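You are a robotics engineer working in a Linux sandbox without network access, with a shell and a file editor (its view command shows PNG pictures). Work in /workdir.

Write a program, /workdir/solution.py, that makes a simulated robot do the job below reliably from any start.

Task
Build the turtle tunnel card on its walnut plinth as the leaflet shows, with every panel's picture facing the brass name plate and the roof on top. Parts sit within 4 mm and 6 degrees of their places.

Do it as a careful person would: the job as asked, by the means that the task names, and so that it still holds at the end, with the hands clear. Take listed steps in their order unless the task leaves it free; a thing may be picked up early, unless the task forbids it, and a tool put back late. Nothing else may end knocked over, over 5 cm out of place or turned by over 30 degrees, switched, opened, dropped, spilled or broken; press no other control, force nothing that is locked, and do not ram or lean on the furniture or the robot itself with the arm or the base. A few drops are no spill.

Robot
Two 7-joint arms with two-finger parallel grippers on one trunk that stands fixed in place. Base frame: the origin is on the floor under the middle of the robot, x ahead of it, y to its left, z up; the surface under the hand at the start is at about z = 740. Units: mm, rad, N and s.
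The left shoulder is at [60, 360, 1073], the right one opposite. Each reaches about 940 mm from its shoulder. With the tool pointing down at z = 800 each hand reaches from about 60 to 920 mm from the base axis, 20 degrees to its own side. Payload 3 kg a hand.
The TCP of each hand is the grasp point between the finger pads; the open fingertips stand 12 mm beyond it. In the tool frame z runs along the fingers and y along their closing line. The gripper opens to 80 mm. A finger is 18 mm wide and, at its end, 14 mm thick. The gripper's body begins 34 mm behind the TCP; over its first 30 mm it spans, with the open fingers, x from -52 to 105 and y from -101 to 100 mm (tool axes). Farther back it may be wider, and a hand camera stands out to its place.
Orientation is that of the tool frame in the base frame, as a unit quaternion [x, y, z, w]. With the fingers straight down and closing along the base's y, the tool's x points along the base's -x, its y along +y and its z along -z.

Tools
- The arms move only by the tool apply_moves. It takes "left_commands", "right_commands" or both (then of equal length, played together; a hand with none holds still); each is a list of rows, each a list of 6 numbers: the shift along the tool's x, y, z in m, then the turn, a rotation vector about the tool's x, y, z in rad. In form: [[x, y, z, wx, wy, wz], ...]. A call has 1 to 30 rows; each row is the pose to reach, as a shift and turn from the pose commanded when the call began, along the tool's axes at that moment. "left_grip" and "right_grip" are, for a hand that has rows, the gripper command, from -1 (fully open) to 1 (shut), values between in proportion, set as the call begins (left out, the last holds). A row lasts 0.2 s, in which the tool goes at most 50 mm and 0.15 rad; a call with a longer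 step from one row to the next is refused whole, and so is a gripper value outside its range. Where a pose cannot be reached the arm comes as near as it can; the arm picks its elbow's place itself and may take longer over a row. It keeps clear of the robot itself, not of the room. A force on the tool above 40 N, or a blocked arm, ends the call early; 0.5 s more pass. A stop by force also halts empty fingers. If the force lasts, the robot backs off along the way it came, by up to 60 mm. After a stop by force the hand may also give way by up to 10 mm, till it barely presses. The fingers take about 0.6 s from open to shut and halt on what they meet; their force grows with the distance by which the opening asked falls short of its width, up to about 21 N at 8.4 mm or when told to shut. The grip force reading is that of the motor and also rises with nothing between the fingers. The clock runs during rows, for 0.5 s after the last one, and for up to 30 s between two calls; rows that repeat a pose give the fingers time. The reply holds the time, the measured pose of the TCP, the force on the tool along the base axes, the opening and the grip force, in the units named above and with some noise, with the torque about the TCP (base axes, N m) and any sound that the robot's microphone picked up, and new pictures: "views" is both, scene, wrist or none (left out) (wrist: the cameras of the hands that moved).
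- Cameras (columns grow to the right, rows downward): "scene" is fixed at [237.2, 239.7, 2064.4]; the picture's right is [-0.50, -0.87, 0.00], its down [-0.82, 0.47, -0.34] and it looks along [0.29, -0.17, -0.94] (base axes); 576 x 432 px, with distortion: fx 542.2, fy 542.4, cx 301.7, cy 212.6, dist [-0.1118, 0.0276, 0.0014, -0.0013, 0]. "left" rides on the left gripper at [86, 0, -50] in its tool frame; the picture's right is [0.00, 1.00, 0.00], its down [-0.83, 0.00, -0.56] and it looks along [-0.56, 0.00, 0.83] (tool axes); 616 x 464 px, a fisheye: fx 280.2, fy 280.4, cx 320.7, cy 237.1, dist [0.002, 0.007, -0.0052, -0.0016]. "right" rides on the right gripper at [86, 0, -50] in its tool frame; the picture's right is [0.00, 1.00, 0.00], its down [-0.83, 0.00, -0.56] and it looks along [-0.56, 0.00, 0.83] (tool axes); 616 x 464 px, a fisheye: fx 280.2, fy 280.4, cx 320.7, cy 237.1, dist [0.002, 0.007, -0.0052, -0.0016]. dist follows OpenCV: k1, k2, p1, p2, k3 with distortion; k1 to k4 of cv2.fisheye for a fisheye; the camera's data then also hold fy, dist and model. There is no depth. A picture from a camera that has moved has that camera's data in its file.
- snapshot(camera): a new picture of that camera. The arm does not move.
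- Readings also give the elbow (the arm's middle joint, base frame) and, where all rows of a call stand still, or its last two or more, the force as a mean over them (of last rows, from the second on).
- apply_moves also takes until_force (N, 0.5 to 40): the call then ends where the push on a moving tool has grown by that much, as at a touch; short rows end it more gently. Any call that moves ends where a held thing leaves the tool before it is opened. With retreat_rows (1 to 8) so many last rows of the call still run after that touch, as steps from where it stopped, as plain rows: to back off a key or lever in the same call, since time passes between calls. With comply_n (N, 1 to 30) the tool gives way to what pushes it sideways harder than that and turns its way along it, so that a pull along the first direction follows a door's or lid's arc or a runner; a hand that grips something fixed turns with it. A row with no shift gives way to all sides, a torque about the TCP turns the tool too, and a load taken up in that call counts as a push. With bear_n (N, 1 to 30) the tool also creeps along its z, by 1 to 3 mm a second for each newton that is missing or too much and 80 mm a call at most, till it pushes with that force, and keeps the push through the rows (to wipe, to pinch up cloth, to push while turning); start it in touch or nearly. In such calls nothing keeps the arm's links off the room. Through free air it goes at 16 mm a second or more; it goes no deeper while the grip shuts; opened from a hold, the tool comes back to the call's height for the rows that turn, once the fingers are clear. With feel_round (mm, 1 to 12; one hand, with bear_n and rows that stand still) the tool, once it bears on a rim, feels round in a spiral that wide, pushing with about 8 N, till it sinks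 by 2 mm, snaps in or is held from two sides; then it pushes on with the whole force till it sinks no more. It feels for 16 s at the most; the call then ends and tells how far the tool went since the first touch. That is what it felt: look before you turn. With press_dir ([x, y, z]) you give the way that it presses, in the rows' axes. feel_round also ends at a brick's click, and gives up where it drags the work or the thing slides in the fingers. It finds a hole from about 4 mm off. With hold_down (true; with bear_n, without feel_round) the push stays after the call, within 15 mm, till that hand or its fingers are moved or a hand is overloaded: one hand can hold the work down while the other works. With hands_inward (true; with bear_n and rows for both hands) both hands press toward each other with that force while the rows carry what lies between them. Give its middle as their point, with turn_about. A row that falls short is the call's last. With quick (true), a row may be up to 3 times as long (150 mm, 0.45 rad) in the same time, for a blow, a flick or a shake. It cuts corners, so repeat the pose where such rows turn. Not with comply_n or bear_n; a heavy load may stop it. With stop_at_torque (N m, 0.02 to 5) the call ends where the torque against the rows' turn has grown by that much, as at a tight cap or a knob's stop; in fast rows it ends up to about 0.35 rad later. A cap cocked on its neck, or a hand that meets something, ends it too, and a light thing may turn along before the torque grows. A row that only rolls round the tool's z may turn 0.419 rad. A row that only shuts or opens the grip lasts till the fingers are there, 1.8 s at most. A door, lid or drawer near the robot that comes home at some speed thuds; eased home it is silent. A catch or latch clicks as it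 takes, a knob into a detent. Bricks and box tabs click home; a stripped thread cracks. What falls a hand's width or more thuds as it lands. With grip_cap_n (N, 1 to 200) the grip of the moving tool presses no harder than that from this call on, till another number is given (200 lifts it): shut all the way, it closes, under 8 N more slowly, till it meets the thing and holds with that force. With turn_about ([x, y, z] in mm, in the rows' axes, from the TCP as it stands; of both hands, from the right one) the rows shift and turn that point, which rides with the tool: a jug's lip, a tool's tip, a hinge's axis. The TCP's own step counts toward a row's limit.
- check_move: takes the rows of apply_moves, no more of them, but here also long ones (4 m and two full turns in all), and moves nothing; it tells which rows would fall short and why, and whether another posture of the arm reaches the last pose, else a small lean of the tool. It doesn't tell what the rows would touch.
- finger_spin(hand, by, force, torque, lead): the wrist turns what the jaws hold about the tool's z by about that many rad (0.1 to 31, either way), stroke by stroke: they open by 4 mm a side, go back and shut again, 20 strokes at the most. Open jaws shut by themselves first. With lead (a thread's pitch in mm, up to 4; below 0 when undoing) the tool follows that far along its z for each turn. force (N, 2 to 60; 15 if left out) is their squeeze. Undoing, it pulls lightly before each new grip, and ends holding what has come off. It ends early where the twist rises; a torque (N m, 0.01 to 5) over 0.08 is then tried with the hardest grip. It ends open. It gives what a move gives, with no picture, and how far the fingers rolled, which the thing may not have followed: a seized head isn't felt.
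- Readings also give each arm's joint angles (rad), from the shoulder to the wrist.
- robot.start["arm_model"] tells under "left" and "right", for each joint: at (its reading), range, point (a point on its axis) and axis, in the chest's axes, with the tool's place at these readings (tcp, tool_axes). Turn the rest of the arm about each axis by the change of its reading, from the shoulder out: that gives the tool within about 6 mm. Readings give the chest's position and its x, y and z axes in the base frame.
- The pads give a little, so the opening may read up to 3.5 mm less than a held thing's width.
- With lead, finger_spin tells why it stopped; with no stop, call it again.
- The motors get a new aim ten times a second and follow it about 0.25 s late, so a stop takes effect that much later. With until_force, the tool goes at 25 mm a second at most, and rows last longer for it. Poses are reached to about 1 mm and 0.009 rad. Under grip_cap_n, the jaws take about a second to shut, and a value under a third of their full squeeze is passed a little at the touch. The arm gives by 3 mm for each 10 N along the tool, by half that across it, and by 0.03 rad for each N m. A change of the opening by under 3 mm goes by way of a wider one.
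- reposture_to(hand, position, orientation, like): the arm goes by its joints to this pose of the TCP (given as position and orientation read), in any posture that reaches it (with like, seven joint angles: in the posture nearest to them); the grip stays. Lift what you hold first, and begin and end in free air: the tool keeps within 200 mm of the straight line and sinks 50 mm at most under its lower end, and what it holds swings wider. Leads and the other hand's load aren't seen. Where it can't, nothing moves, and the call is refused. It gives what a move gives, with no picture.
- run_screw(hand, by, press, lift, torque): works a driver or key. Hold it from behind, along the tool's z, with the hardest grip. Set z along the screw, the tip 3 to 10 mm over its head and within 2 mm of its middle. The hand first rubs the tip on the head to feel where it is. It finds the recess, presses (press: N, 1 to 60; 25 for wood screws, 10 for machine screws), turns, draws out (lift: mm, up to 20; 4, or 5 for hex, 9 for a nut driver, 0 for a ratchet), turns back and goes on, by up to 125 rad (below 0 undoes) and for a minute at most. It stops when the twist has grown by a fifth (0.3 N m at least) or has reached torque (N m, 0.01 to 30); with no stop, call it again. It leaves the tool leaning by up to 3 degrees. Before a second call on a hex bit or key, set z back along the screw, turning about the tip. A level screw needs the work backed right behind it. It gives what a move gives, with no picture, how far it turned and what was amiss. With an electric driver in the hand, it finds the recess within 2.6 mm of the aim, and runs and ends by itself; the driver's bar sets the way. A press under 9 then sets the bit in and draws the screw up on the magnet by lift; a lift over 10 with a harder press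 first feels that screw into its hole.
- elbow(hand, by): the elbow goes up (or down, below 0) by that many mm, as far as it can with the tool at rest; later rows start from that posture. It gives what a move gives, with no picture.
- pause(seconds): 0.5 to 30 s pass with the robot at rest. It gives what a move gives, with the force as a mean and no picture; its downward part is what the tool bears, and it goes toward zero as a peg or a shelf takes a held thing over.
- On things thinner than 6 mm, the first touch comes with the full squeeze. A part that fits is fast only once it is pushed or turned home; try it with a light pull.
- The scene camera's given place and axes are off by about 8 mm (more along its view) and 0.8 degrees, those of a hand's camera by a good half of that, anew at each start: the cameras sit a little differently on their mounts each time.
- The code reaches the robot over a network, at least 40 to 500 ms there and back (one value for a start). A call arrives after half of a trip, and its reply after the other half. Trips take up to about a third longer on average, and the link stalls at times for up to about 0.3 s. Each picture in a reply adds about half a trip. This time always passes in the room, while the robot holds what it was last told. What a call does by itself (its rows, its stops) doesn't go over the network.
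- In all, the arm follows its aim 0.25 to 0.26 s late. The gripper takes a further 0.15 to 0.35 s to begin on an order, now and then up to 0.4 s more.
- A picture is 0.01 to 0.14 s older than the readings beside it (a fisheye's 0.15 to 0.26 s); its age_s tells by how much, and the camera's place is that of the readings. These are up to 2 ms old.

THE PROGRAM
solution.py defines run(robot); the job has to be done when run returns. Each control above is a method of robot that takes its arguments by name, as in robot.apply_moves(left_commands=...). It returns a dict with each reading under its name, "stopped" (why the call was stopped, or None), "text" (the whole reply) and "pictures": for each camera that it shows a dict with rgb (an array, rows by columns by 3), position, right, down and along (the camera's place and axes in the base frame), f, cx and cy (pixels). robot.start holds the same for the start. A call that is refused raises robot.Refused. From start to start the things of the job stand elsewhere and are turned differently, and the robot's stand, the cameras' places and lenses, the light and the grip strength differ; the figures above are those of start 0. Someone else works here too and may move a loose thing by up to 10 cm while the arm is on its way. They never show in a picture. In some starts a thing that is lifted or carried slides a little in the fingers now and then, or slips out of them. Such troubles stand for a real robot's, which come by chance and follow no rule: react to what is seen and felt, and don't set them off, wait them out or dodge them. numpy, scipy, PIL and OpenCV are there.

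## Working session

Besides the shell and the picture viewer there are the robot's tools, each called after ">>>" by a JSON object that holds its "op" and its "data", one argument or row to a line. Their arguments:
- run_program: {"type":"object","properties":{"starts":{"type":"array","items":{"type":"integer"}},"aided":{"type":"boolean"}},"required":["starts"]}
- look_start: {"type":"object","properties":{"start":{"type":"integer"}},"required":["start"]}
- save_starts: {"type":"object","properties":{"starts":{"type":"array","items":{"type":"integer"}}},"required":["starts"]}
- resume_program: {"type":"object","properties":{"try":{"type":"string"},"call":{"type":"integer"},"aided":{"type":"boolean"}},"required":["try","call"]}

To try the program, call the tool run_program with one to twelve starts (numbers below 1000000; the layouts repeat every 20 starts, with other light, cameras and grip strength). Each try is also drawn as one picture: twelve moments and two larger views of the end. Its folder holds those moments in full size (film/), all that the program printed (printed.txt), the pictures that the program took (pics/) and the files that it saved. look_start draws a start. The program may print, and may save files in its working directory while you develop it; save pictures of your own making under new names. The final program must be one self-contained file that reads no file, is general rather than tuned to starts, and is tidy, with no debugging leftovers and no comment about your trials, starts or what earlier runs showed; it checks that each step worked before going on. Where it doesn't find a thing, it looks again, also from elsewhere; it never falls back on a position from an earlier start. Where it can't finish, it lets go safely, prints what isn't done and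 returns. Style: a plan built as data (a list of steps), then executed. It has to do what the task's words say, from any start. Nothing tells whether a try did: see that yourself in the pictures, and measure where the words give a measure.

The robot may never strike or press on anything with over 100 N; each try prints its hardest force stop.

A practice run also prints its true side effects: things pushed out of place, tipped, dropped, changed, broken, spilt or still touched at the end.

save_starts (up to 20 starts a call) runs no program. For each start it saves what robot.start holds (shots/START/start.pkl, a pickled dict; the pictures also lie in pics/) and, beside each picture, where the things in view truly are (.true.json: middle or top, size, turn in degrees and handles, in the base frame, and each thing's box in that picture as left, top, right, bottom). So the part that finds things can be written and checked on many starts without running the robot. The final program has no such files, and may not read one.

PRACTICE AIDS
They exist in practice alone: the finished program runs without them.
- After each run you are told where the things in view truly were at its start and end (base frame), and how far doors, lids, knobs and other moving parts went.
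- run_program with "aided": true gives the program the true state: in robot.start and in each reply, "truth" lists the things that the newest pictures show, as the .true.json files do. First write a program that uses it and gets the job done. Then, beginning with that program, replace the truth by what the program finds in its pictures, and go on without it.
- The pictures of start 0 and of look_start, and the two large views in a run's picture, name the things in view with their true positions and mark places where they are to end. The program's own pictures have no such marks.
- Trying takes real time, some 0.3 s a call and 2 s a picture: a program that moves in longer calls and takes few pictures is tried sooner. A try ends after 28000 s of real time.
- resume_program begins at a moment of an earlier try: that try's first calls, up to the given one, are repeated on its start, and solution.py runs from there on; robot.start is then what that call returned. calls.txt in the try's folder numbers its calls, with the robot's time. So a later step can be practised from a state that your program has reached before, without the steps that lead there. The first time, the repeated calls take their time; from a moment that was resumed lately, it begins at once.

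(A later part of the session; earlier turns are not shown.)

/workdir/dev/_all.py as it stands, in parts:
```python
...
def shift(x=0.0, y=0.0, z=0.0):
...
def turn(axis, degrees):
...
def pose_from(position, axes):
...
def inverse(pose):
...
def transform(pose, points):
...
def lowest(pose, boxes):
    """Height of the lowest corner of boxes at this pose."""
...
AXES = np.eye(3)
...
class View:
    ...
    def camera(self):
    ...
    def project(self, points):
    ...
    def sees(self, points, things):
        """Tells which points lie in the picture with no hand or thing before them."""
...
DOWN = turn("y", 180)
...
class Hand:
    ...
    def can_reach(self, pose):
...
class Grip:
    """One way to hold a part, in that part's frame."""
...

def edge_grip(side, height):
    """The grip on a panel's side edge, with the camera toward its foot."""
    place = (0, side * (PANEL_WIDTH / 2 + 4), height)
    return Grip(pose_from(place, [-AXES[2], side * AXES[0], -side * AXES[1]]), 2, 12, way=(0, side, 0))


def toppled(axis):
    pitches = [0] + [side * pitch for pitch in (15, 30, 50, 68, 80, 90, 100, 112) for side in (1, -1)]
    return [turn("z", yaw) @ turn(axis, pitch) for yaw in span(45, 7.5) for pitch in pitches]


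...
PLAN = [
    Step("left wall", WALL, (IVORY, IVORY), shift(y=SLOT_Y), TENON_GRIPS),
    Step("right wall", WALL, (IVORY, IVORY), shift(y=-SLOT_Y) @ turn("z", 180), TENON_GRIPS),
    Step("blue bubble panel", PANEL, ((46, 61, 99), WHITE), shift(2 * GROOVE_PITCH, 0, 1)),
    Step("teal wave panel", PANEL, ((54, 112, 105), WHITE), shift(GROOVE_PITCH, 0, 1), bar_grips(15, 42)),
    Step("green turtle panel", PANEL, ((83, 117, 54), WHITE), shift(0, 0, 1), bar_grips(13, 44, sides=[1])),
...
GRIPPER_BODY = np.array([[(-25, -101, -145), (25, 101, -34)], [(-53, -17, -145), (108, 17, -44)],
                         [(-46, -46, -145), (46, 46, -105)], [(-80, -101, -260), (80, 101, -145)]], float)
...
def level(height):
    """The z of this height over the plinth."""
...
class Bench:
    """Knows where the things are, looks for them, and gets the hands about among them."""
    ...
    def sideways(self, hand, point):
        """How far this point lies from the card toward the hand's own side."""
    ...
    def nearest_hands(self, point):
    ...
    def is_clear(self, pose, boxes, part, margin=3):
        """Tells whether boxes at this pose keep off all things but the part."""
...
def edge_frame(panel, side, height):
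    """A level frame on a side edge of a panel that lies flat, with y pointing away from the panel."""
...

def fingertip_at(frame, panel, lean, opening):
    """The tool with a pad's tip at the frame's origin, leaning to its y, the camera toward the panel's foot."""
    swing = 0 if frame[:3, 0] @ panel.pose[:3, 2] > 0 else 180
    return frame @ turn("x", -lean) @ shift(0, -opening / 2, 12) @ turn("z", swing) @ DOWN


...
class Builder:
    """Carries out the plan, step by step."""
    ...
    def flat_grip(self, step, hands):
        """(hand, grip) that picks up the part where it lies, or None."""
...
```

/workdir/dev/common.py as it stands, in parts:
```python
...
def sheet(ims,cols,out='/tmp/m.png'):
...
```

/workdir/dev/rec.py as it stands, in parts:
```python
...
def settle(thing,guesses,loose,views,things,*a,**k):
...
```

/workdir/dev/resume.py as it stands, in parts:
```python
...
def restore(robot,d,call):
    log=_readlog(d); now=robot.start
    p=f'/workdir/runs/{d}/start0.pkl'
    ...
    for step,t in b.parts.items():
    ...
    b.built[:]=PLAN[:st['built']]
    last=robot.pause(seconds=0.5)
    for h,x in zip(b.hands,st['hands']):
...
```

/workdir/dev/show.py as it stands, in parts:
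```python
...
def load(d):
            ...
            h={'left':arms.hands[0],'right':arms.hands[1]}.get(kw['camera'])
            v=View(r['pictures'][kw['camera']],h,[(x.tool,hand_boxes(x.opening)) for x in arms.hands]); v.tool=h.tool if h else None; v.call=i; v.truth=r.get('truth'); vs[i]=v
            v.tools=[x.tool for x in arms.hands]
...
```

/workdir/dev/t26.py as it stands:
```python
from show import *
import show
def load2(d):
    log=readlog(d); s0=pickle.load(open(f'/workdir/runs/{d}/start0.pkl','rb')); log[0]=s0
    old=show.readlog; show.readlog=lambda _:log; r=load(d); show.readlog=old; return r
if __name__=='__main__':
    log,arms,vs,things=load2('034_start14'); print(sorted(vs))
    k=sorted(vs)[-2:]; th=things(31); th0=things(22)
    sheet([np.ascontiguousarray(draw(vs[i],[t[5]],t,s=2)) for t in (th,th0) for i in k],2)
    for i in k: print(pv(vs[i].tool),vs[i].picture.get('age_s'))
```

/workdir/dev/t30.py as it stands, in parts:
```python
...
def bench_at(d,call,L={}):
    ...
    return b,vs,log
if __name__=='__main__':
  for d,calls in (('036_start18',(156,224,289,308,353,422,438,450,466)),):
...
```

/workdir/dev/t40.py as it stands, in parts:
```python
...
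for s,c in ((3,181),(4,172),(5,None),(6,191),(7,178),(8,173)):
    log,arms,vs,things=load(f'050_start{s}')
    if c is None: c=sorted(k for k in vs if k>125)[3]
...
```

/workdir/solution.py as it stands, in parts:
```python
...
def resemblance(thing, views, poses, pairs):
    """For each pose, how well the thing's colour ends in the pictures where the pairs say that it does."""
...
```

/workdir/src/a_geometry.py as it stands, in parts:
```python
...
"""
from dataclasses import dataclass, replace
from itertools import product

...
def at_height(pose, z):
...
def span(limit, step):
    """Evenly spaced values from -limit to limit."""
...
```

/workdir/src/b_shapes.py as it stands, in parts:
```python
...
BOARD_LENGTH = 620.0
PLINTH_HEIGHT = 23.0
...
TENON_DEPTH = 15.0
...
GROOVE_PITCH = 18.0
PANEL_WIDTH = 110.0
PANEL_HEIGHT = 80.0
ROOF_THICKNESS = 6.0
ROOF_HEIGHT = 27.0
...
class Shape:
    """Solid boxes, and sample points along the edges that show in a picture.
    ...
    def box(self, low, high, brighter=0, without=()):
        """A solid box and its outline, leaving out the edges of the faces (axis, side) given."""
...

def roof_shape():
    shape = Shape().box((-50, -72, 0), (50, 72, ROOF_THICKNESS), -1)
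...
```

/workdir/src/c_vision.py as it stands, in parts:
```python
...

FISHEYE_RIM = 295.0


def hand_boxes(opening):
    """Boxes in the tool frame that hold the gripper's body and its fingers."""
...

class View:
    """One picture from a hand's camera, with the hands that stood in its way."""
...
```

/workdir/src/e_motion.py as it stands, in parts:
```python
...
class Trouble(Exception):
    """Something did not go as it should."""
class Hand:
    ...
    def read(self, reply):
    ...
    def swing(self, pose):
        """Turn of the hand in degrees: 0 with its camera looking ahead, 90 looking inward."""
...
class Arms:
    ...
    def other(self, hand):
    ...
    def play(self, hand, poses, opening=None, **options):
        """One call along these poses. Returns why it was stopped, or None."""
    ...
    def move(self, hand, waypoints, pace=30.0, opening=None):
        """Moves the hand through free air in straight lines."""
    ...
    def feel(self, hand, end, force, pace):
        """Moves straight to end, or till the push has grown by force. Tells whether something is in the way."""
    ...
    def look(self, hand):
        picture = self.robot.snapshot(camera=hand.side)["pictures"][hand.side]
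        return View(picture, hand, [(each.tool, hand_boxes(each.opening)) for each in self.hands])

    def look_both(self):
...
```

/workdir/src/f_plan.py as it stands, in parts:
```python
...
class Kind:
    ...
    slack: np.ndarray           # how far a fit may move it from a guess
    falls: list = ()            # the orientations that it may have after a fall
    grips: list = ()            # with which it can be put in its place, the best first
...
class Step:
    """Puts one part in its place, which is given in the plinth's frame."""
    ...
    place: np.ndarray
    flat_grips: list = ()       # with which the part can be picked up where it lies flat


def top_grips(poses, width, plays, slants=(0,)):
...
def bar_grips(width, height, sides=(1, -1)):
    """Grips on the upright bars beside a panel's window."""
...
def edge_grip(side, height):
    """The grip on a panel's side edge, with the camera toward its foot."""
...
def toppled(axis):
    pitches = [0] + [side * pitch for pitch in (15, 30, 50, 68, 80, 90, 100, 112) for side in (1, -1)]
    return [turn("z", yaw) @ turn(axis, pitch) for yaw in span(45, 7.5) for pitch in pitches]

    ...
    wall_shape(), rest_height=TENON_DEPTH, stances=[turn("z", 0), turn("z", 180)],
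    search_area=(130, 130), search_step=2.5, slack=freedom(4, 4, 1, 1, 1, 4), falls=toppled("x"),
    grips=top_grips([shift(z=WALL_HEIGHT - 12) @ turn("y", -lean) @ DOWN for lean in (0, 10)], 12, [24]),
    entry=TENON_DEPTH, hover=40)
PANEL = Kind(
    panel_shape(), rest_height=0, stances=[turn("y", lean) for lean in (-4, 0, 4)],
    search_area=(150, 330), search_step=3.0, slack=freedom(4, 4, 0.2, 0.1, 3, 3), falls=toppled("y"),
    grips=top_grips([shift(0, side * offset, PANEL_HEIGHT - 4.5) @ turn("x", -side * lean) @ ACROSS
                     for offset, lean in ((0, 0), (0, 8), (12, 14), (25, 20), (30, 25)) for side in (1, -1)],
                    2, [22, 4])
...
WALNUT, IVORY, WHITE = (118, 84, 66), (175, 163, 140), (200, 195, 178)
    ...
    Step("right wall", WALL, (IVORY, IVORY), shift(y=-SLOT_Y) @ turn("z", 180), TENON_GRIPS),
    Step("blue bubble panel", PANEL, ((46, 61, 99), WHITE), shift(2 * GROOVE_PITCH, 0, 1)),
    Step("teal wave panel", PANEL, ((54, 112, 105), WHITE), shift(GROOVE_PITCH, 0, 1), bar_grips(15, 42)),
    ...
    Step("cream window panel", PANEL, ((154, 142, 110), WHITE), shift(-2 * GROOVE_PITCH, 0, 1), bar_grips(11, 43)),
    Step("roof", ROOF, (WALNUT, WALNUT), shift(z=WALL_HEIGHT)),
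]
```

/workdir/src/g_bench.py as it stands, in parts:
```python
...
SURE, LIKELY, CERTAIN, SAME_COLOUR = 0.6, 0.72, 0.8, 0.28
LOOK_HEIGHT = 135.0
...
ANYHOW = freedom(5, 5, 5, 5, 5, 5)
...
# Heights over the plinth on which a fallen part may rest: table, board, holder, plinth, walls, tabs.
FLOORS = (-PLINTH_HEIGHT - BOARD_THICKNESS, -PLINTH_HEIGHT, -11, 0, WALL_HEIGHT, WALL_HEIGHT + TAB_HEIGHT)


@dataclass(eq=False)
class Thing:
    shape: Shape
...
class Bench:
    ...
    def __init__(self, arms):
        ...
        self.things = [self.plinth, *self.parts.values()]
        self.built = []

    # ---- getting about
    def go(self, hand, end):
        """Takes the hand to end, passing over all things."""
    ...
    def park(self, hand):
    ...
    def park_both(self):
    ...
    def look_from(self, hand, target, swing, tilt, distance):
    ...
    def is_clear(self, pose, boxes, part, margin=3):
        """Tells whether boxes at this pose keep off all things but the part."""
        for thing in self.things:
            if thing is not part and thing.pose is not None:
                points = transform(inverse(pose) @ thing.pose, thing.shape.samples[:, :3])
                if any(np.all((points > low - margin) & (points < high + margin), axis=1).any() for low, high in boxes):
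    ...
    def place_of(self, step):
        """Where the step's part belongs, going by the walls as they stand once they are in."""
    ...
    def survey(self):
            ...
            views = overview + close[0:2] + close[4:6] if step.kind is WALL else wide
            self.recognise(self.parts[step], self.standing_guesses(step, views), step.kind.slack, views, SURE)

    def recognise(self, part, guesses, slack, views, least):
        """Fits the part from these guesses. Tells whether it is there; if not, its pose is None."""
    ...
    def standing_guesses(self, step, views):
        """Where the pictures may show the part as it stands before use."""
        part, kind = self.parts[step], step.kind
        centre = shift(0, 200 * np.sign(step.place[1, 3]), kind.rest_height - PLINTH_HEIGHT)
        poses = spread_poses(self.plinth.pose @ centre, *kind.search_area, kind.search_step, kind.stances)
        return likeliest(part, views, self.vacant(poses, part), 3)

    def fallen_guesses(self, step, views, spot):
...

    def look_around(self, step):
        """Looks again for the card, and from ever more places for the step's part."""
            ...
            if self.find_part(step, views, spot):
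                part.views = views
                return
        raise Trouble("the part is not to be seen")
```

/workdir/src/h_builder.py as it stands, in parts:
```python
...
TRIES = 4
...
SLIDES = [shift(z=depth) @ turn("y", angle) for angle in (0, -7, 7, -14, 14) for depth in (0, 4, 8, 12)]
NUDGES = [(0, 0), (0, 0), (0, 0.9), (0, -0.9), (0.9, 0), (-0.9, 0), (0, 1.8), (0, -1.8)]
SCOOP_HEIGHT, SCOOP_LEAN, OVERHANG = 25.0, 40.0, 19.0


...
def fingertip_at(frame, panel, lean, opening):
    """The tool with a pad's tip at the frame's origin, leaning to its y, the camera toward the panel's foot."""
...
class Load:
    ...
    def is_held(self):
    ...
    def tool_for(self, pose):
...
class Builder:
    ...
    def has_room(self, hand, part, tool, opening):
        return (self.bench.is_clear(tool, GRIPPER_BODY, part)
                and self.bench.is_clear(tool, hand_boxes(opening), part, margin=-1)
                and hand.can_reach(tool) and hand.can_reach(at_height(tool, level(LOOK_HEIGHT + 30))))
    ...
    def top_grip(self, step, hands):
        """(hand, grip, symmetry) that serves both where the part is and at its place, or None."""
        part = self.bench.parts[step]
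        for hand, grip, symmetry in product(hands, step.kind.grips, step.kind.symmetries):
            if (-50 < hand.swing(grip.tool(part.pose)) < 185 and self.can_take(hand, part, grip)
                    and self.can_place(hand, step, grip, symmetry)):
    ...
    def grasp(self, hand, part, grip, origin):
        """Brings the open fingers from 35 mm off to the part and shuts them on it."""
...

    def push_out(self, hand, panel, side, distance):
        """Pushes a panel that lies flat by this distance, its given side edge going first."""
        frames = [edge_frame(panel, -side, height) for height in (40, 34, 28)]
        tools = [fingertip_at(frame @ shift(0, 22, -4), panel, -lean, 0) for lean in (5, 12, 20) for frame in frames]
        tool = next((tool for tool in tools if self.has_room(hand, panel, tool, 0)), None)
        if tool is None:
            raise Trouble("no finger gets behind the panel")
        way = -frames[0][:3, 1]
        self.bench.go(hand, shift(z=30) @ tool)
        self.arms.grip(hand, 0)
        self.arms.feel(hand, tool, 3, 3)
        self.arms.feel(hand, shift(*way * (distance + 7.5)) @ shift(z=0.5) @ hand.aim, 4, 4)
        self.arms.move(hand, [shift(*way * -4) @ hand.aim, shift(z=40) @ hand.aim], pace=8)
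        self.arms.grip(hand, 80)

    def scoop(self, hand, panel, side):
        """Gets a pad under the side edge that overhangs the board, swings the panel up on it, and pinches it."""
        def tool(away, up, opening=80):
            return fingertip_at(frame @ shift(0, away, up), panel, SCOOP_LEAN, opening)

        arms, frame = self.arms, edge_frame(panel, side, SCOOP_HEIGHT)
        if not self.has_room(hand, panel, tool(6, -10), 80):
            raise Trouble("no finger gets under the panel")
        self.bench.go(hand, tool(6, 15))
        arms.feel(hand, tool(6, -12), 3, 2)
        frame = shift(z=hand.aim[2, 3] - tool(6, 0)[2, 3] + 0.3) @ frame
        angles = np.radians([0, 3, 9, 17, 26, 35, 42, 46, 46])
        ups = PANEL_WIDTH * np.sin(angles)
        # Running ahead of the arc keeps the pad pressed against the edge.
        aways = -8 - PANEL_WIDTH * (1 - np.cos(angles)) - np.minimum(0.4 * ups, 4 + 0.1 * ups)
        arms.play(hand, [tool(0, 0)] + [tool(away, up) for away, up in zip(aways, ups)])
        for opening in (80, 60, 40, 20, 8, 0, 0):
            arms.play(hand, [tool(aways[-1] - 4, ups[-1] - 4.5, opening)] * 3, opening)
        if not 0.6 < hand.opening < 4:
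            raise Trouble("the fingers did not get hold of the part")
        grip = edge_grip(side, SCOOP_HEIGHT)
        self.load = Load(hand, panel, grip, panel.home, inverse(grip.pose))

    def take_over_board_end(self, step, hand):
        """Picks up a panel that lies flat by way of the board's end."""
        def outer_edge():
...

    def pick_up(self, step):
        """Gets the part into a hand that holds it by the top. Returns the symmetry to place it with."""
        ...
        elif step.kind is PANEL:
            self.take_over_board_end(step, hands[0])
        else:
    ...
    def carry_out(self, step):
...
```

View /tmp/m.png

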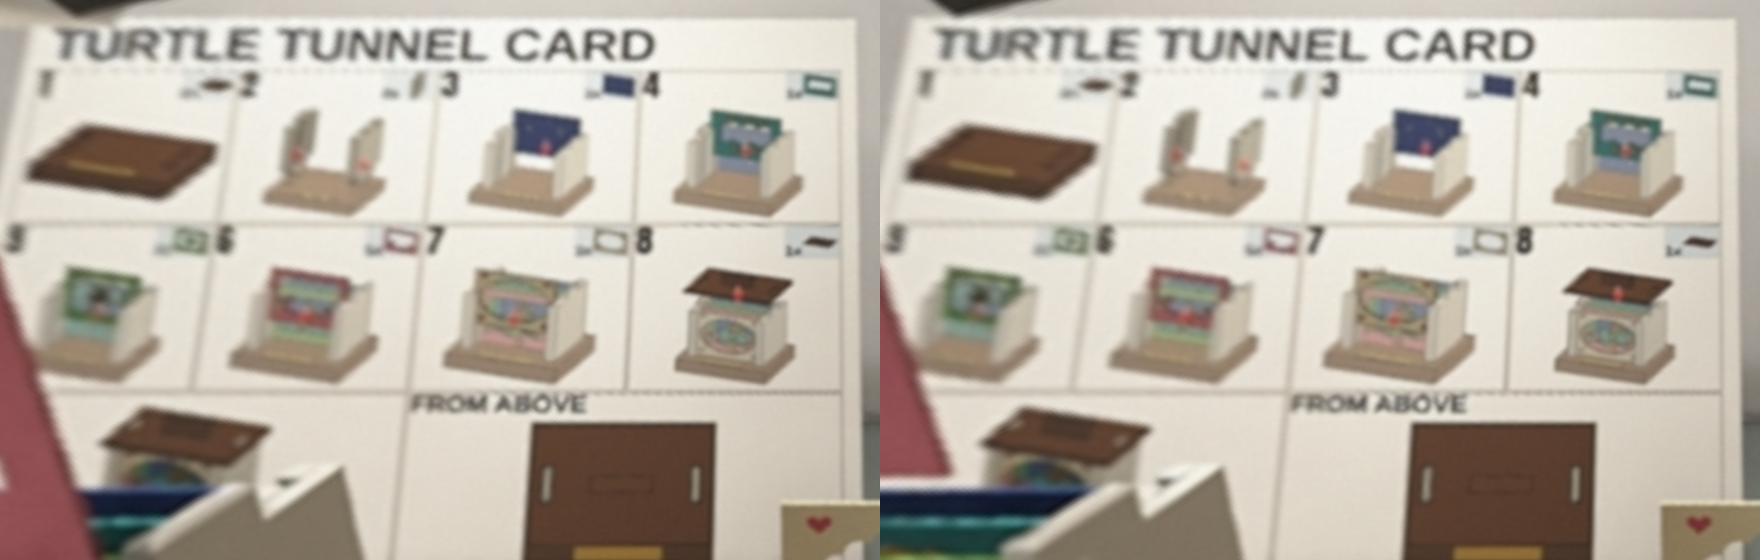

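```bash
cd /workdir/dev; cat > t42.py <<'E'
from t30 import *
import time
from itertools import takewhile
for s,c,dy in ((4,172,0),(6,191,0),(7,178,0),(7,178,-20),(7,178,-35),(8,173,0)):
    b,vs,log=bench_at(f'050_start{s}',c+1); panel=b.parts[PLAN[2]]; hand=b.hands[0]; panel.pose=shift(y=dy)@panel.pose
    side=np.sign(b.plinth.pose[:3,1]@panel.pose[:3,1])
    for it in range(5):
        t0=time.time()
        frame=edge_frame(panel,-side,40); way=-frame[:3,1]
        distance=19-(b.sideways(hand,edge_frame(panel,side,25)[:3,3])-310)
        if distance<5: break
        runs=np.linspace(0,distance+5,12)
        def mk(o,a,bb,sw):
            R=turn('x',a)@turn('y',bb)@turn('z',sw)@DOWN
            c=transform(R,list(product((-9,9),(-14,14),(12,0))))
            return frame@shift(o-c[:,0].mean(),5-c[:,1].min(),-c[:,2].min()-6)@R
        def free_run(tool):
            if lowest(tool,GRIPPER_BODY)<level(-6): return 0
            room=list(takewhile(lambda r:b.is_clear(shift(*way*r)@tool,GRIPPER_BODY,panel,3),runs))
            return room[-1] if room and hand.can_reach(tool) else 0
        opts=sorted(product((0,6,-6),(0,10,20),(0,8,-8,16,-16,26,-26),range(0,360,10)),key=lambda o:np.linalg.norm(o[:3]))
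        res=[(free_run(mk(*o)),*o) for o in opts]
        best=max(res,key=lambda r:r[0]); print(s,it,'inner',round(b.sideways(hand,frame[:3,3])),'dist',round(distance),np.round(best),sum(r[0]>8 for r in res),round(time.time()-t0,1))
        panel.pose=shift(*way*max(0,best[0]-5))@panel.pose
        if best[0]<6: break
E
python t42.py
```

```text
4 0 inner 161 dist 58 [ 63.  -6.   0.   0. 330.] 34 3.0
6 0 inner 196 dist 23 [28. -6.  0. -8.  0.] 55 4.5
7 0 inner 128 dist 91 [ 61.  -6.  10.  -8. 120.] 71 2.6
7 1 inner 184 dist 35 [ 40.  -6.   0.   0. 320.] 73 4.7
7 0 inner 108 dist 111 [ 42.  -6.  20.  -8. 100.] 1 1.5
7 1 inner 145 dist 74 [ 79.   6.  10.  -8. 330.] 61 3.5
7 0 inner 93 dist 126 [0 0 0 0 0] 0 1.4
8 0 inner 158 dist 61 [ 66.  -6.   0.   0. 330.] 35 3.0
```

```bash
cd /workdir/dev; cat > t45.py <<'E'
from show import *
log,arms,vs,things=load('037_start27')
ks=sorted(vs); ims=[]
ys,zs=np.meshgrid(np.linspace(60,-60,360),np.linspace(85,-5,270)); P=np.c_[np.full(ys.size,-1),ys.ravel(),zs.ravel()]
for idx in range(3,8):
    best=[]
    for k in ks:
        j=k
        while j in vs: j+=1
        if j>=len(log): continue
        th=things(j); t=th[idx]
        if t.pose is None or t.pose[2,3]<850: continue
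        v=vs[k]; c=transform(inverse(t.pose),v.camera[:3,3])-(0,0,40)
        seen=v.sees(transform(t.pose,P[::997]),[x for x in th if x is not t]).mean()
        best.append((seen**4*(-c[0])/np.linalg.norm(c)**3,k,j))
    _,k,j=max(best); t=things(j)[idx]
    px=vs[k].project(transform(t.pose,P)).reshape(270,360,2).astype(np.float32)
    im=cv2.remap(vs[k].picture['rgb'],px,None,cv2.INTER_CUBIC)
    for y in range(-50,51,10):
        for z in range(0,81,10): cv2.circle(im,((60-y)*3,(85-z)*3),1,(255,255,0) if y and z!=40 else (255,0,0),-1)
    ims.append(im)
sheet(ims,3)
E
python t45.py
```

```text
(no output)
```

View /tmp/m.png

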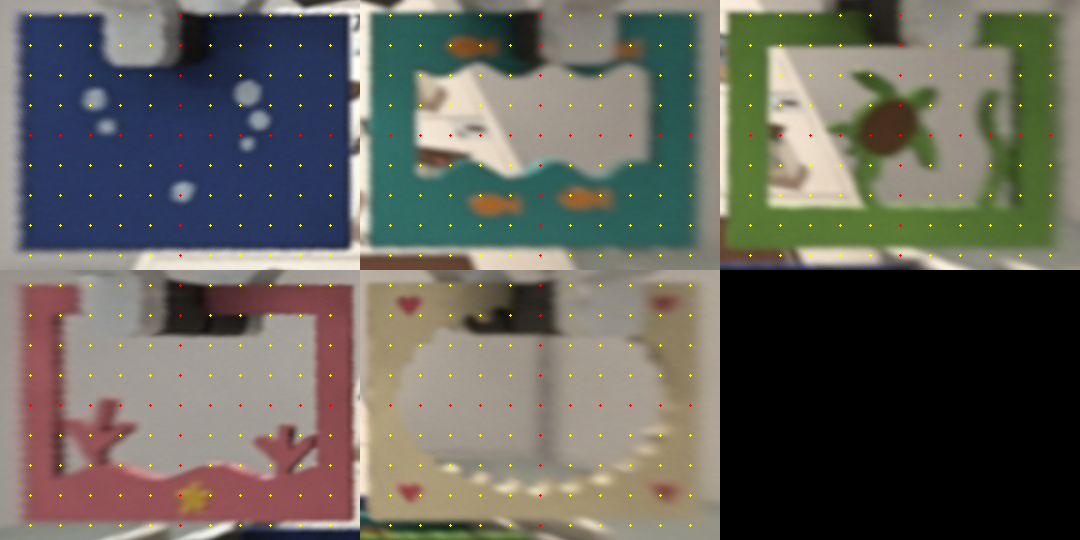

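```bash
cd /workdir; cp -r src dev/src_v2; python - <<'E'
def sub(p,old,new,n=1):
    s=open(p).read(); assert s.count(old)>=1,(p,old); open(p,'w').write(s.replace(old,new) if n==0 else s.replace(old,new,n))
def cut(p,a,b,new):
    s=open(p).read(); i=s.index(a); j=s.index(b,i); open(p,'w').write(s[:i]+new+s[j:])
sub('src/a_geometry.py','from dataclasses import dataclass, replace\nfrom itertools import product','from dataclasses import dataclass\nfrom itertools import product, takewhile')
# shapes
sub('src/b_shapes.py','ROOF_THICKNESS = 6.0','HOLDER_HEIGHT = 12.0\nROOF_THICKNESS = 6.0')
sub('src/b_shapes.py','def roof_shape():','''def marks_at(*spots):
    """Pairs for spots (y, z) where a panel lacks its colour, though it has it half a turn round its middle."""
    return np.array([[(0, -y, PANEL_HEIGHT - z), (0, y, z)] for y, z in spots], float)


def roof_shape():''')
# vision
cut('src/c_vision.py','def hand_boxes','class View','''def finger_boxes(opening):
    """Boxes in the tool frame that hold the fingers."""
    inner = opening / 2
    boxes = np.array([[(-10, inner - 1, -7), (10, inner + 15, 13)], [(-12, inner + 5, -34), (12, inner + 26, -5)]])
    return [*boxes, *np.sort(boxes * (1, -1, 1), axis=1)]


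''')
sub('src/c_vision.py','FISHEYE_RIM = 295.0\n','FISHEYE_RIM = 295.0\nHAND_OUTLINE = np.array([(-35, -101, -260), (35, 101, -33)], float)\n')
sub('src/e_motion.py','hand_boxes(each.opening))','[HAND_OUTLINE, *finger_boxes(each.opening)])')
# plan
sub('src/f_plan.py','''    falls: list = ()  ''','''    holder: Shape = None        # in which it stands there
    falls: list = ()  ''')
sub('src/f_plan.py','''with which the part can be picked up where it lies flat
''','''with which the part can be picked up where it lies flat
    marks: np.ndarray = None    # pairs that tell its top from its foot
''')
sub('src/f_plan.py','for yaw in span(45, 7.5)','for yaw in span(90, 7.5)')
sub('src/f_plan.py','falls=toppled("x"),','falls=toppled("x"),\n    holder=Shape().box((-36, -12, -TENON_DEPTH), (36, 12, 0)),')
sub('src/f_plan.py','falls=toppled("y"),','falls=toppled("y"),\n    holder=Shape().box((-7.5, -44, 0), (7.5, 44, HOLDER_HEIGHT)),')
cut('src/f_plan.py','    Step("blue','    Step("roof"','''    Step("blue bubble panel", PANEL, ((46, 61, 99), WHITE), shift(2 * GROOVE_PITCH, 0, 1),
         [], marks_at((29, 52), (-22, 53.5), (-4, 67), (0, 20.5))),
    Step("teal wave panel", PANEL, ((54, 112, 105), WHITE), shift(GROOVE_PITCH, 0, 1),
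         bar_grips(15, 42), marks_at((18.5, 56), (-6.5, 56), (-31, 56))),
    Step("green turtle panel", PANEL, ((83, 117, 54), WHITE), shift(0, 0, 1),
         bar_grips(13, 44, sides=[1]), marks_at((33, 55), (29, 32), (-12, 60), (0, 67.5))),
    Step("pink coral panel", PANEL, ((159, 92, 94), WHITE), shift(-GROOVE_PITCH, 0, 1),
         bar_grips(12, 53, sides=[-1]), marks_at((20, 66), (-20, 66), (-27, 47), (35, 55))),
    Step("cream window panel", PANEL, ((154, 142, 110), WHITE), shift(-2 * GROOVE_PITCH, 0, 1),
         bar_grips(11, 43), marks_at((0, 71.3), (10.5, 70.5), (-10.5, 70.5), (21, 67.5), (-21, 67.5))),
''')
# bench
sub('src/g_bench.py','-PLINTH_HEIGHT, -11, 0,','-PLINTH_HEIGHT, HOLDER_HEIGHT - PLINTH_HEIGHT, 0,\n         ')
sub('src/g_bench.py','        self.built = []\n','        self.holders = []\n        self.built = []\n')
sub('src/g_bench.py','''        for thing in self.things:
            if thing is not part and thing.pose is not None:
                points =''','''        for thing in self.things + self.holders:
            if thing is not part and thing.pose is not None:
                points =''')
sub('src/g_bench.py','''            self.recognise(self.parts[step], self.standing_guesses(step, views), step.kind.slack, views, SURE)
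''','''            part, kind = self.parts[step], step.kind
            if self.recognise(part, self.standing_guesses(step, views), kind.slack, views, SURE) and kind.holder:
                part.home = part.pose
                self.holders.append(Thing(kind.holder, (), part.pose))
''')
sub('src/g_bench.py','''    def look_around(self''','''    def find_top(self, step, views):
        """Turns a panel's pose half round if its marks show that top and foot have changed places."""
        if step.marks is not None:
            part = self.parts[step]
            poses = np.array([part.pose, part.pose @ shift(z=PANEL_HEIGHT) @ turn("x", 180)])
            part.pose = poses[np.argmax(resemblance(part, views, poses, step.marks) + (0.06, 0))]

    def look_around(self''')
sub('src/g_bench.py','''                part.views = views
''','''                self.find_top(step, views)
                part.views = views
''')
# builder
p='src/h_builder.py'
sub(p,'SCOOP_HEIGHT, SCOOP_LEAN, OVERHANG = 25.0, 40.0, 19.0\n','''SCOOP_HEIGHTS, SCOOP_LEAN, OVERHANG = (25, 55, 18, 62, 40), 40.0, 19.0
# Ways for a hand to stand behind a panel, the plainest first: offset along the edge, two leans, and swing.
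PUSHES = sorted(product((0, 6, -6), (0, 10, 20), (0, 8, -8, 16, -16, 26, -26), range(0, 360, 10)),
                key=lambda push: np.linalg.norm(push[:3]))
''')
sub(p,'''@dataclass
class Load''','''def pusher_at(frame, offset, lean, side_lean, swing):
    """The tool with its shut fingers 5 mm off the frame's origin along y, and reaching 6 mm under it."""
    pointing = turn("x", lean) @ turn("y", side_lean) @ turn("z", swing) @ DOWN
    x, y, z = transform(pointing, list(product((-9, 9), (-14, 14), (0, 12)))).T
    return frame @ shift(offset - x.mean(), 5 - y.min(), -6 - z.min()) @ pointing


@dataclass
class Load''')
sub(p,'hand_boxes(opening), part, margin=-1)','finger_boxes(opening), part, margin=-1)')
sub(p,'''        for hand, grip, symmetry in product(hands, step.kind.grips, step.kind.symmetries):
            if (-50 < hand.swing(grip.tool(part.pose)) < 185 and''','''        for leeway, hand, grip, symmetry in product((118, 158), hands, step.kind.grips, step.kind.symmetries):
            if (abs(hand.swing(grip.tool(part.pose)) - 68) < leeway and''')
cut(p,'    def push_out','    def pick_up','''    def push_out(self, hand, panel, side, distance):
        """Pushes a panel that lies flat, its given side edge going first, as far as the hand has room."""
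        def is_free(tool):
            return bench.is_clear(tool, GRIPPER_BODY, panel) and bench.is_clear(tool, finger_boxes(0), panel, -1)

        def free_run(tool):
            if lowest(tool, GRIPPER_BODY) < level(HOLDER_HEIGHT + 5 - PLINTH_HEIGHT):
                return 0
            free = list(takewhile(lambda run: is_free(shift(*run * way) @ tool), np.linspace(0, distance + 5, 12)))
            return free[-1] if free and hand.can_reach(tool) else 0

        arms, bench, frame = self.arms, self.bench, edge_frame(panel, -side, PANEL_HEIGHT / 2)
        way = -frame[:3, 1]
        tool = max((pusher_at(frame, *push) for push in PUSHES), key=free_run)
        if free_run(tool) < 8:
            raise Trouble("no finger gets behind the panel")
        end = shift(*free_run(tool) * way) @ tool
        bench.go(hand, at_height(tool, level(LOOK_HEIGHT)))
        arms.move(hand, [shift(z=15) @ tool], opening=0)
        arms.feel(hand, tool, 3, 3)
        arms.feel(hand, at_height(end, hand.aim[2, 3] + 0.5), 4, 4)
        back = shift(*-3 * way) @ hand.aim
        arms.move(hand, [back, at_height(back, level(LOOK_HEIGHT))], pace=10)
        arms.grip(hand, 80)

    def scoop(self, hand, panel, side, height):
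        """Gets a pad under a side edge, swings the panel up on it, and pinches it. Tells whether there was room."""
        def tool(away, up, opening=80):
            return fingertip_at(frame @ shift(0, away, up), panel, SCOOP_LEAN, opening)

        arms, frame = self.arms, edge_frame(panel, side, height)
        angles = np.radians([0, 3, 9, 17, 26, 35, 42, 46, 46])
        ups = PANEL_WIDTH * np.sin(angles)
        # Running ahead of the arc keeps the pad pressed against the edge.
        aways = -8 - PANEL_WIDTH * (1 - np.cos(angles)) - np.minimum(0.4 * ups, 4 + 0.1 * ups)
        if not all(self.has_room(hand, panel, tool(away, up - 4), 80) for away, up in [(6, 0), *zip(aways, ups)]):
            return False
        self.bench.go(hand, tool(6, 15))
        arms.feel(hand, tool(6, -12), 3, 2)
        frame = shift(z=hand.aim[2, 3] - tool(6, 0)[2, 3] + 0.3) @ frame
        arms.play(hand, [tool(0, 0)] + [tool(away, up) for away, up in zip(aways, ups)])
        for opening in (80, 60, 40, 20, 8, 0, 0):
            arms.play(hand, [tool(aways[-1] - 4, ups[-1] - 4.5, opening)] * 3, opening)
        if not 0.6 < hand.opening < 4:
            raise Trouble("the fingers did not get hold of the part")
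        grip = edge_grip(side, height)
        self.load = Load(hand, panel, grip, panel.home, inverse(grip.pose))
        return True

    def take_by_edge(self, step, hand):
        """Picks up a panel that lies flat, pushing it to the board's end if no finger gets under it where it is."""
        bench, panel = self.bench, self.bench.parts[step]
        for _ in range(5):
            bench.park(self.arms.other(hand))
            outward = hand.sign * bench.plinth.pose[:3, 1] @ panel.pose[:3, 1]
            if abs(outward) < 0.6 or abs(panel.pose[2, 0]) < 0.8:
                break
            side, overhangs = np.sign(outward), []
            for height in SCOOP_HEIGHTS:
                edge = edge_frame(panel, side, height)[:3, 3]
                overhangs.append(bench.sideways(hand, edge) - BOARD_LENGTH / 2)
                is_raised = edge[2] > level(HOLDER_HEIGHT - 0.7 - PLINTH_HEIGHT)
                if (is_raised or overhangs[-1] > OVERHANG - 5) and self.scoop(hand, panel, side, height):
                    return
            self.push_out(hand, panel, side, (OVERHANG - max(overhangs[:2])) / abs(outward))
            bench.look_around(step)
        raise Trouble("no grip gets at the part")

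    def present(self, step):
        """Holds the load so that the other hand can take it by the top. Returns that choice of grip."""
        arms, bench, load = self.arms, self.bench, self.load
        giver, taker, part = load.hand, arms.other(load.hand), load.part
        for roll, yaw in product((0, 180), (100, 75, 125)):
            pose = (shift(480, giver.sign * 20, level(190)) @ turn("z", -giver.sign * yaw) @ turn("y", -85)
                    @ turn("z", roll) @ DOWN)
            part.pose = pose @ load.hold
            if not giver.can_reach(pose) or self.top_grip(step, [taker]) is None:
                continue
            bench.park(taker)
            bench.go(giver, pose)
            views = [arms.look(giver), bench.look_from(taker, part.centre, 20, 25, 260)]
            guesses = [giver.tool @ slide @ load.hold for slide in SLIDES]
            if not load.is_held() or settle(part, guesses, ANYHOW, views, bench.things) < SURE:
                raise Trouble("the part is not in the fingers as it should be")
            bench.find_top(step, views[1:])
            load.hold = inverse(giver.tool) @ part.pose
            choice = self.top_grip(step, [taker])
            if choice is not None:
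                return choice
        raise Trouble("the other hand cannot take the part over")

    def hand_over(self, step):
        """Passes the load to the other hand, which takes it by the top. Returns the symmetry to place it with."""
        arms, bench, given = self.arms, self.bench, self.load
        giver, part = given.hand, given.part
        taker, grip, symmetry = self.present(step)
        bench.go(taker, grip.tool(part.pose, 90))
        arms.move(taker, [grip.tool(part.pose, 35)], opening=grip.width + grip.play)
        self.grasp(taker, part, grip, part.home)
        arms.grip(giver, given.grip.width + given.grip.play)
        arms.move(giver, [giver.aim @ shift(z=-60)], pace=10)
        bench.park(giver)
        bench.go(taker, self.load.tool_for(bench.place_of(step) @ shift(z=130) @ symmetry))
        return symmetry

''')
sub(p,'self.take_over_board_end(step','self.take_by_edge(step')
E
sed -i 's/hand_boxes(x.opening)/[HAND_OUTLINE,*finger_boxes(x.opening)]/' dev/*.py
python - <<'E'
p='/workdir/dev/resume.py'; s=open(p).read()
s=s.replace("    last=robot.pause","""    first=next(r['_state']['things'] for n,k,r in log[1:] if r['_state'] and r['_state']['things']['cream window panel'] is not None)
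    b.holders[:]=[Thing(x.kind.holder,(),first[x.name]) for x in PLAN[:7]]
    last=robot.pause""")
open(p,'w').write(s)
E
cat > dev/x31.py <<'E'
def _run(robot):
    B=restore(robot,RUN,CALL); b=B.bench
    b.built[:]=PLAN[:K]; b.parts[PLAN[K]].pose=None
    b.park_both()
    B.carry_out(PLAN[K]); b.park_both(); B.arms.look_both(); print('SAY done',_R[0].n)
E
cat > dev/mk.sh <<'E'
#!/bin/bash
# mk.sh RUN CALL K [TRIES]
cd /workdir; { cat src/*.py dev/rec.py dev/resume.py dev/x31.py; echo "RUN,CALL,K,TRIES='$1',$2,$3,${4:-2}"; } > solution.py; python -c "import solution"
E
chmod +x dev/mk.sh; grep -n "drop\|TROUBLE" runs/050_start4/trace.txt | head -4; dev/mk.sh 050_start4 107 2
```

```text
37:SAY drop blue  u=0.07 [107] [([591.0, 246.0, 759.0], -90.0, 99)]
38:   [107] TROUBLE dropped on purpose
39:blue bubble panel: dropped on purpose.
44:   [132] TROUBLE no finger gets behind the panel
```

>>> {"op": "resume_program", "data": {
  "try": "050_start4",
  "call": 107,
  "aided": true
}}

```text
start 4: the program ran to its end; ended at 382 s after 45 calls; force stops 0; side effects: none; picture: runs/053_start4/film.png
truly, at the start (base frame, mm): grooved side wall middle [672.0, 154.0, 805.0], turned -90.0 degrees; grooved side wall middle [672.0, -94.0, 805.0], turned 90.0 degrees; cream window panel middle [720.0, -202.0, 791.0], turned -90.0 degrees; pink coral panel middle [539.0, 262.0, 791.0], turned -90.0 degrees; green turtle panel middle [720.0, 262.0, 791.0], turned -90.0 degrees; teal wave panel middle [650.0, -202.0, 791.0], turned -90.0 degrees; blue bubble panel middle [630.0, 262.0, 791.0], turned -90.0 degrees; walnut roof middle [500.0, -156.0, 764.0], turned -75.0 degrees; walnut plinth middle [629.0, 30.0, 763.0], turned -90.0 degrees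; tunnel card board middle [627.0, 30.0, 752.0], turned -90.0 degrees; tunnel card leaflet middle [892.0, 30.0, 873.0], turned -90.0 degrees
truly, at the end (base frame, mm): grooved side wall middle [636.0, 87.0, 813.0], turned -90.0 degrees; grooved side wall middle [637.0, -26.0, 813.0], turned 90.0 degrees; cream window panel middle [720.0, -202.0, 791.0], turned -90.0 degrees; pink coral panel middle [539.0, 262.0, 791.0], turned -90.0 degrees; green turtle panel middle [720.0, 262.0, 791.0], turned -90.0 degrees; teal wave panel middle [650.0, -202.0, 791.0], turned -90.0 degrees; blue bubble panel middle [645.0, 225.0, 763.0], turned -92.0 degrees; walnut roof middle [500.0, -156.0, 764.0], turned -75.0 degrees
[22] TROUBLE no finger gets behind the panel
[42] TROUBLE no finger gets behind the panel
[45] TROUBLE the blue bubble panel could not be placed
Stopped CRASH Trouble('the blue bubble panel could not be placed')
```

```bash
cd /workdir; cat > dev/ed.py <<'E'
import os; os.chdir('/workdir')
def sub(p,old,new,n=1):
    s=open(p).read(); assert s.count(old)>=1,(p,old); open(p,'w').write(s.replace(old,new) if n==0 else s.replace(old,new,n))
def cut(p,a,b,new):
    s=open(p).read(); i=s.index(a); j=s.index(b,i); open(p,'w').write(s[:i]+new+s[j:])
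A,B,C,D,E,F,G,H=['src/'+x for x in sorted(os.listdir('src')) if x.endswith('.py')]
E
cd dev; python - <<'E'
from ed import *
cut(F,'def edge_grip','def toppled','''def edge_grip(side, height, half):
    """A grip on a panel's side edge, with the camera toward its foot unless that is turned by a half turn."""
    place = (0, side * (PANEL_WIDTH / 2 + 4), height)
    pose = pose_from(place, [-AXES[2], side * AXES[0], -side * AXES[1]]) @ turn("z", half)
    return Grip(pose, 2, 12, way=(0, side, 0))


''')
cut(H,'def fingertip_at','def pusher_at','')
cut(H,'    def scoop','        angles =','''    def scoop(self, hand, panel, side, height, half):
        """Gets a pad under a side edge, swings the panel up on it, and pinches it. Tells whether there was room."""
        def tool(away, up, opening=80):
            """The tool with the lower pad's tip at this place."""
            return frame @ shift(0, away, up) @ turn("x", -SCOOP_LEAN) @ shift(0, -opening / 2, 12) @ pointing

        arms, frame, grip = self.arms, edge_frame(panel, side, height), edge_grip(side, height, half)
        pointing = DOWN @ turn("z", 180 * (frame[:3, 0] @ grip.tool(panel.pose)[:3, 0] > 0))
''')
sub(H,'        grip = edge_grip(side, height)\n','')
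cut(H,'            side, overhangs =','            bench.look_around','''            side = np.sign(outward)
            for half, height in product((0, 180), SCOOP_HEIGHTS):
                edge = edge_frame(panel, side, height)[:3, 3]
                is_raised = edge[2] > level(HOLDER_HEIGHT - 0.7 - PLINTH_HEIGHT)
                overhangs = bench.sideways(hand, edge) > BOARD_LENGTH / 2 + OVERHANG - 5
                if (is_raised or overhangs) and self.scoop(hand, panel, side, height, half):
                    return
            self.push_out(hand, panel, side, (BOARD_LENGTH / 2 + OVERHANG - bench.sideways(hand, edge)) / abs(outward))
''')
E
cd ..; grep "settle blue" runs/053_start4/trace.txt | tail -1; dev/mk.sh 050_start4 107 2
```

```text
   [42] settle blue bubbl [ -29.51  196.33   -2.06 -177.71   75.4   179.48] sup 0.98 col 0.77 moved [ 49.21 100.64] c [644.66 224.22 761.61] [([645.0, 225.0, 763.0], -92.0, 105)]
```

>>> {"op": "resume_program", "data": {
  "try": "050_start4",
  "call": 107,
  "aided": true
}}

```text
start 4: the program ran to its end; ended at 381 s after 43 calls; force stops 0; side effects: none; picture: runs/054_start4/film.png
truly, at the start (base frame, mm): grooved side wall middle [672.0, 154.0, 805.0], turned -90.0 degrees; grooved side wall middle [672.0, -94.0, 805.0], turned 90.0 degrees; cream window panel middle [720.0, -202.0, 791.0], turned -90.0 degrees; pink coral panel middle [539.0, 262.0, 791.0], turned -90.0 degrees; green turtle panel middle [720.0, 262.0, 791.0], turned -90.0 degrees; teal wave panel middle [650.0, -202.0, 791.0], turned -90.0 degrees; blue bubble panel middle [630.0, 262.0, 791.0], turned -90.0 degrees; walnut roof middle [500.0, -156.0, 764.0], turned -75.0 degrees; walnut plinth middle [629.0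, 30.0, 763.0], turned -90.0 degrees; tunnel card board middle [627.0, 30.0, 752.0], turned -90.0 degrees; tunnel card leaflet middle [892.0, 30.0, 873.0], turned -90.0 degrees
truly, at the end (base frame, mm): grooved side wall middle [636.0, 87.0, 813.0], turned -90.0 degrees; grooved side wall middle [637.0, -26.0, 813.0], turned 90.0 degrees; cream window panel middle [720.0, -202.0, 791.0], turned -90.0 degrees; pink coral panel middle [539.0, 262.0, 791.0], turned -90.0 degrees; green turtle panel middle [720.0, 262.0, 791.0], turned -90.0 degrees; teal wave panel middle [650.0, -202.0, 791.0], turned -90.0 degrees; blue bubble panel middle [645.0, 225.0, 763.0], turned -92.0 degrees; walnut roof middle [500.0, -156.0, 764.0], turned -75.0 degrees
[21] TROUBLE no finger gets behind the panel
[40] TROUBLE no finger gets behind the panel
[43] TROUBLE the blue bubble panel could not be placed
Stopped CRASH Trouble('the blue bubble panel could not be placed')
```

```bash
cd /workdir/dev; python - <<'E'
from ed import *
sub(H,'(25, 55, 18, 62, 40)','(25, 55, 17, 63, 9, 71, 40)')
E
cat > t46.py <<'E'
from t30 import *
import t26,t30,os
def bench2(d,c,src=None):
    t30.load=t26.load2 if os.path.exists(f'/workdir/runs/{d}/start0.pkl') else t26.load
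    b,vs,log=bench_at(d,c)
    pl=b.plinth.pose
    b.holders[:]=[Thing(PLAN[k].kind.holder,(),pl@shift(x,y,z)) for k,x,y,z in ((0,35,124,-8),(0,35,-124,-8),(2,-4,232,-23),(2,86,232,-23),(2,-94,232,-23),(2,16,-232,-23),(2,85.5,-232,-23))]
    for h in b.holders: h.name='holder'
    b.plinth.name='plinth'
    B=Builder.__new__(Builder); B.arms=b.arms; B.bench=b; B.load=None
    return B,b,vs,log
def why(b,t,part,opening):
    one=lambda x:type('B',(),{'things':[x],'holders':[]})
    xs=[x for x in b.things+b.holders if x is not part and x.pose is not None]
    return [(k,x.name[:4]) for k,box in enumerate(GRIPPER_BODY) for x in xs if not Bench.is_clear(one(x),t,[box],part,3)]+[('f',x.name[:4]) for x in xs if not Bench.is_clear(one(x),t,finger_boxes(opening),part,-1)]
class Go(Exception): pass
def dry(B,step):
    b=B.bench; part=b.parts[step]; out=[]
    def go(hand,pose): raise Go(pv(inverse(b.plinth.pose)@pose))
    b.go=go; b.park=lambda h:None
    hands=b.nearest_hands(part.centre); ch=B.top_grip(step,hands)
    if ch: return ('top',ch[0].side,pv(ch[1].pose),ch[1].slant,ch[1].play)
    ch=B.flat_grip(step,hands)
    if ch: return ('flat',ch[0].side,pv(ch[1].pose))
    try: B.take_by_edge(step,hands[0])
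    except Go as e: return ('edge',e.args[0])
    except Trouble as e: return ('FAIL',str(e))
if __name__=='__main__':
    B,b,vs,log=bench2('054_start4',22); print(dry(B,PLAN[2]))
    panel=b.parts[PLAN[2]]; frame=edge_frame(panel,-1,40); print(pv(inverse(b.plinth.pose)@frame))
    for sw in range(0,360,30): t=pusher_at(frame,6,0,0,sw); print(sw,why(b,t,panel,0),b.hands[0].can_reach(t))
E
python t46.py
```

```text
('FAIL', 'no finger gets behind the panel')
[  6.72 139.28 -11.76  -0.01   0.   177.35]
0 [(0, 'left'), ('f', 'hold')] True
30 [(0, 'left'), (1, 'gree'), ('f', 'hold')] True
60 [(0, 'left'), ('f', 'hold')] True
90 [('f', 'hold')] True
120 [(0, 'gree'), (1, 'left'), ('f', 'hold')] True
150 [(0, 'left'), ('f', 'hold')] True
180 [(0, 'left'), ('f', 'hold')] True
210 [(0, 'left'), ('f', 'hold')] True
240 [(0, 'left'), (1, 'left'), ('f', 'hold')] True
270 [(1, 'left'), ('f', 'hold')] True
300 [(0, 'gree'), (1, 'left'), ('f', 'hold')] True
330 [(0, 'left'), ('f', 'hold')] True
```

```bash
cd /workdir/dev; python - <<'E'
from ed import *
sub(H,'''        pointing = DOWN @ turn("z", 180''','''        frame = frame @ turn("y", np.degrees(np.arctan(-panel.pose[2, 2] / (frame[:3, 0] @ panel.pose[:3, 2]))))
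        pointing = DOWN @ turn("z", 180''')
sub(H,'frame = shift(z=hand.aim[2, 3] - tool(6, 0)[2, 3] + 0.3) @ frame','frame = shift(*(hand.aim - tool(6, -0.3))[:3, 3]) @ frame')
E
python t46.py | head -1; cd ..; dev/mk.sh 050_start4 107 2
```

```text
('FAIL', 'no finger gets behind the panel')
```

```bash
cd /workdir/dev; cat > t47.py <<'E'
from t46 import *
B,b,vs,log=bench2(sys.argv[1],int(sys.argv[2])); step=PLAN[int(sys.argv[3])]
hr=B.has_room
def h(hand,part,tool,op):
    r=hr(hand,part,tool,op)
    if not r: print(pv(inverse(b.plinth.pose)@tool),why(b,tool,part,op),hand.can_reach(tool),hand.can_reach(at_height(tool,level(165))))
    return r
B.has_room=h; B.top_grip=lambda *a:None
print(dry(B,step))
E
python t47.py 054_start4 22 2
```

```text
[   4.3   232.58   21.02 -140.01  -14.59  177.36] [('f', 'hold')] True True
[  -3.44  232.96   23.04 -140.01  -14.59  177.36] [('f', 'hold')] True True
[ -11.17  233.33   25.05 -140.01  -14.59  177.36] [('f', 'hold')] True True
[  4.3  232.58  21.02 140.01  14.59  -2.64] [(1, 'gree'), ('f', 'hold')] True True
[ -3.44 232.96  23.04 140.01  14.59  -2.64] [(1, 'gree'), ('f', 'hold')] True True
[-11.17 233.33  25.05 140.01  14.59  -2.64] [(1, 'gree'), ('f', 'hold')] True True
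('FAIL', 'no finger gets behind the panel')
```

```bash
cd /workdir/dev; python - <<'E'
from ed import *
sub(H,'(25, 55, 17, 63, 9, 71, 40)','(25, 55, 17, 63, 10, 70, 4, 76, 40)')
E
python t46.py | head -1; cd ..; dev/mk.sh 050_start4 107 2
```

```text
('edge', array([ -11.22,  233.34,   44.7 , -140.01,  -14.59,  177.36]))
```

>>> {"op": "resume_program", "data": {
  "try": "050_start4",
  "call": 107,
  "aided": true
}}

```text
start 4: the program ran to its end; ended at 478 s after 87 calls; force stops 1, the hardest at 40 N; side effects: none; picture: runs/055_start4/film.png
truly, at the start (base frame, mm): grooved side wall middle [672.0, 154.0, 805.0], turned -90.0 degrees; grooved side wall middle [672.0, -94.0, 805.0], turned 90.0 degrees; cream window panel middle [720.0, -202.0, 791.0], turned -90.0 degrees; pink coral panel middle [539.0, 262.0, 791.0], turned -90.0 degrees; green turtle panel middle [720.0, 262.0, 791.0], turned -90.0 degrees; teal wave panel middle [650.0, -202.0, 791.0], turned -90.0 degrees; blue bubble panel middle [630.0, 262.0, 791.0], turned -90.0 degrees; walnut roof middle [500.0, -156.0, 764.0], turned -75.0 degrees; walnut plinth middle [629.0, 30.0, 763.0], turned -90.0 degrees; tunnel card board middle [627.0, 30.0, 752.0], turned -90.0 degrees; tunnel card leaflet middle [892.0, 30.0, 873.0], turned -90.0 degrees
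truly, at the end (base frame, mm): grooved side wall middle [595.0, 55.0, 813.0], turned -76.0 degrees; grooved side wall middle [623.0, -55.0, 813.0], turned 104.0 degrees; cream window panel middle [719.0, -202.0, 791.0], turned -90.0 degrees; pink coral panel middle [539.0, 262.0, 791.0], turned -90.0 degrees; green turtle panel middle [719.0, 262.0, 791.0], turned -90.0 degrees; teal wave panel middle [649.0, -202.0, 791.0], turned -90.0 degrees; blue bubble panel middle [632.0, 270.0, 791.0], turned -90.0 degrees; walnut roof middle [500.0, -156.0, 764.0], turned -75.0 degrees; walnut plinth middle [602.0, -2.0, 763.0], turned -76.0 degrees
[32] TROUBLE the fingers did not get hold of the part
[76] TROUBLE the fingers did not get hold of the part
[80] TROUBLE a move was stopped: stopped in row 8 (left hand): the force on the tool passe
[87] TROUBLE the blue bubble panel could not be placed
Stopped CRASH Trouble('the blue bubble panel could not be placed')
```

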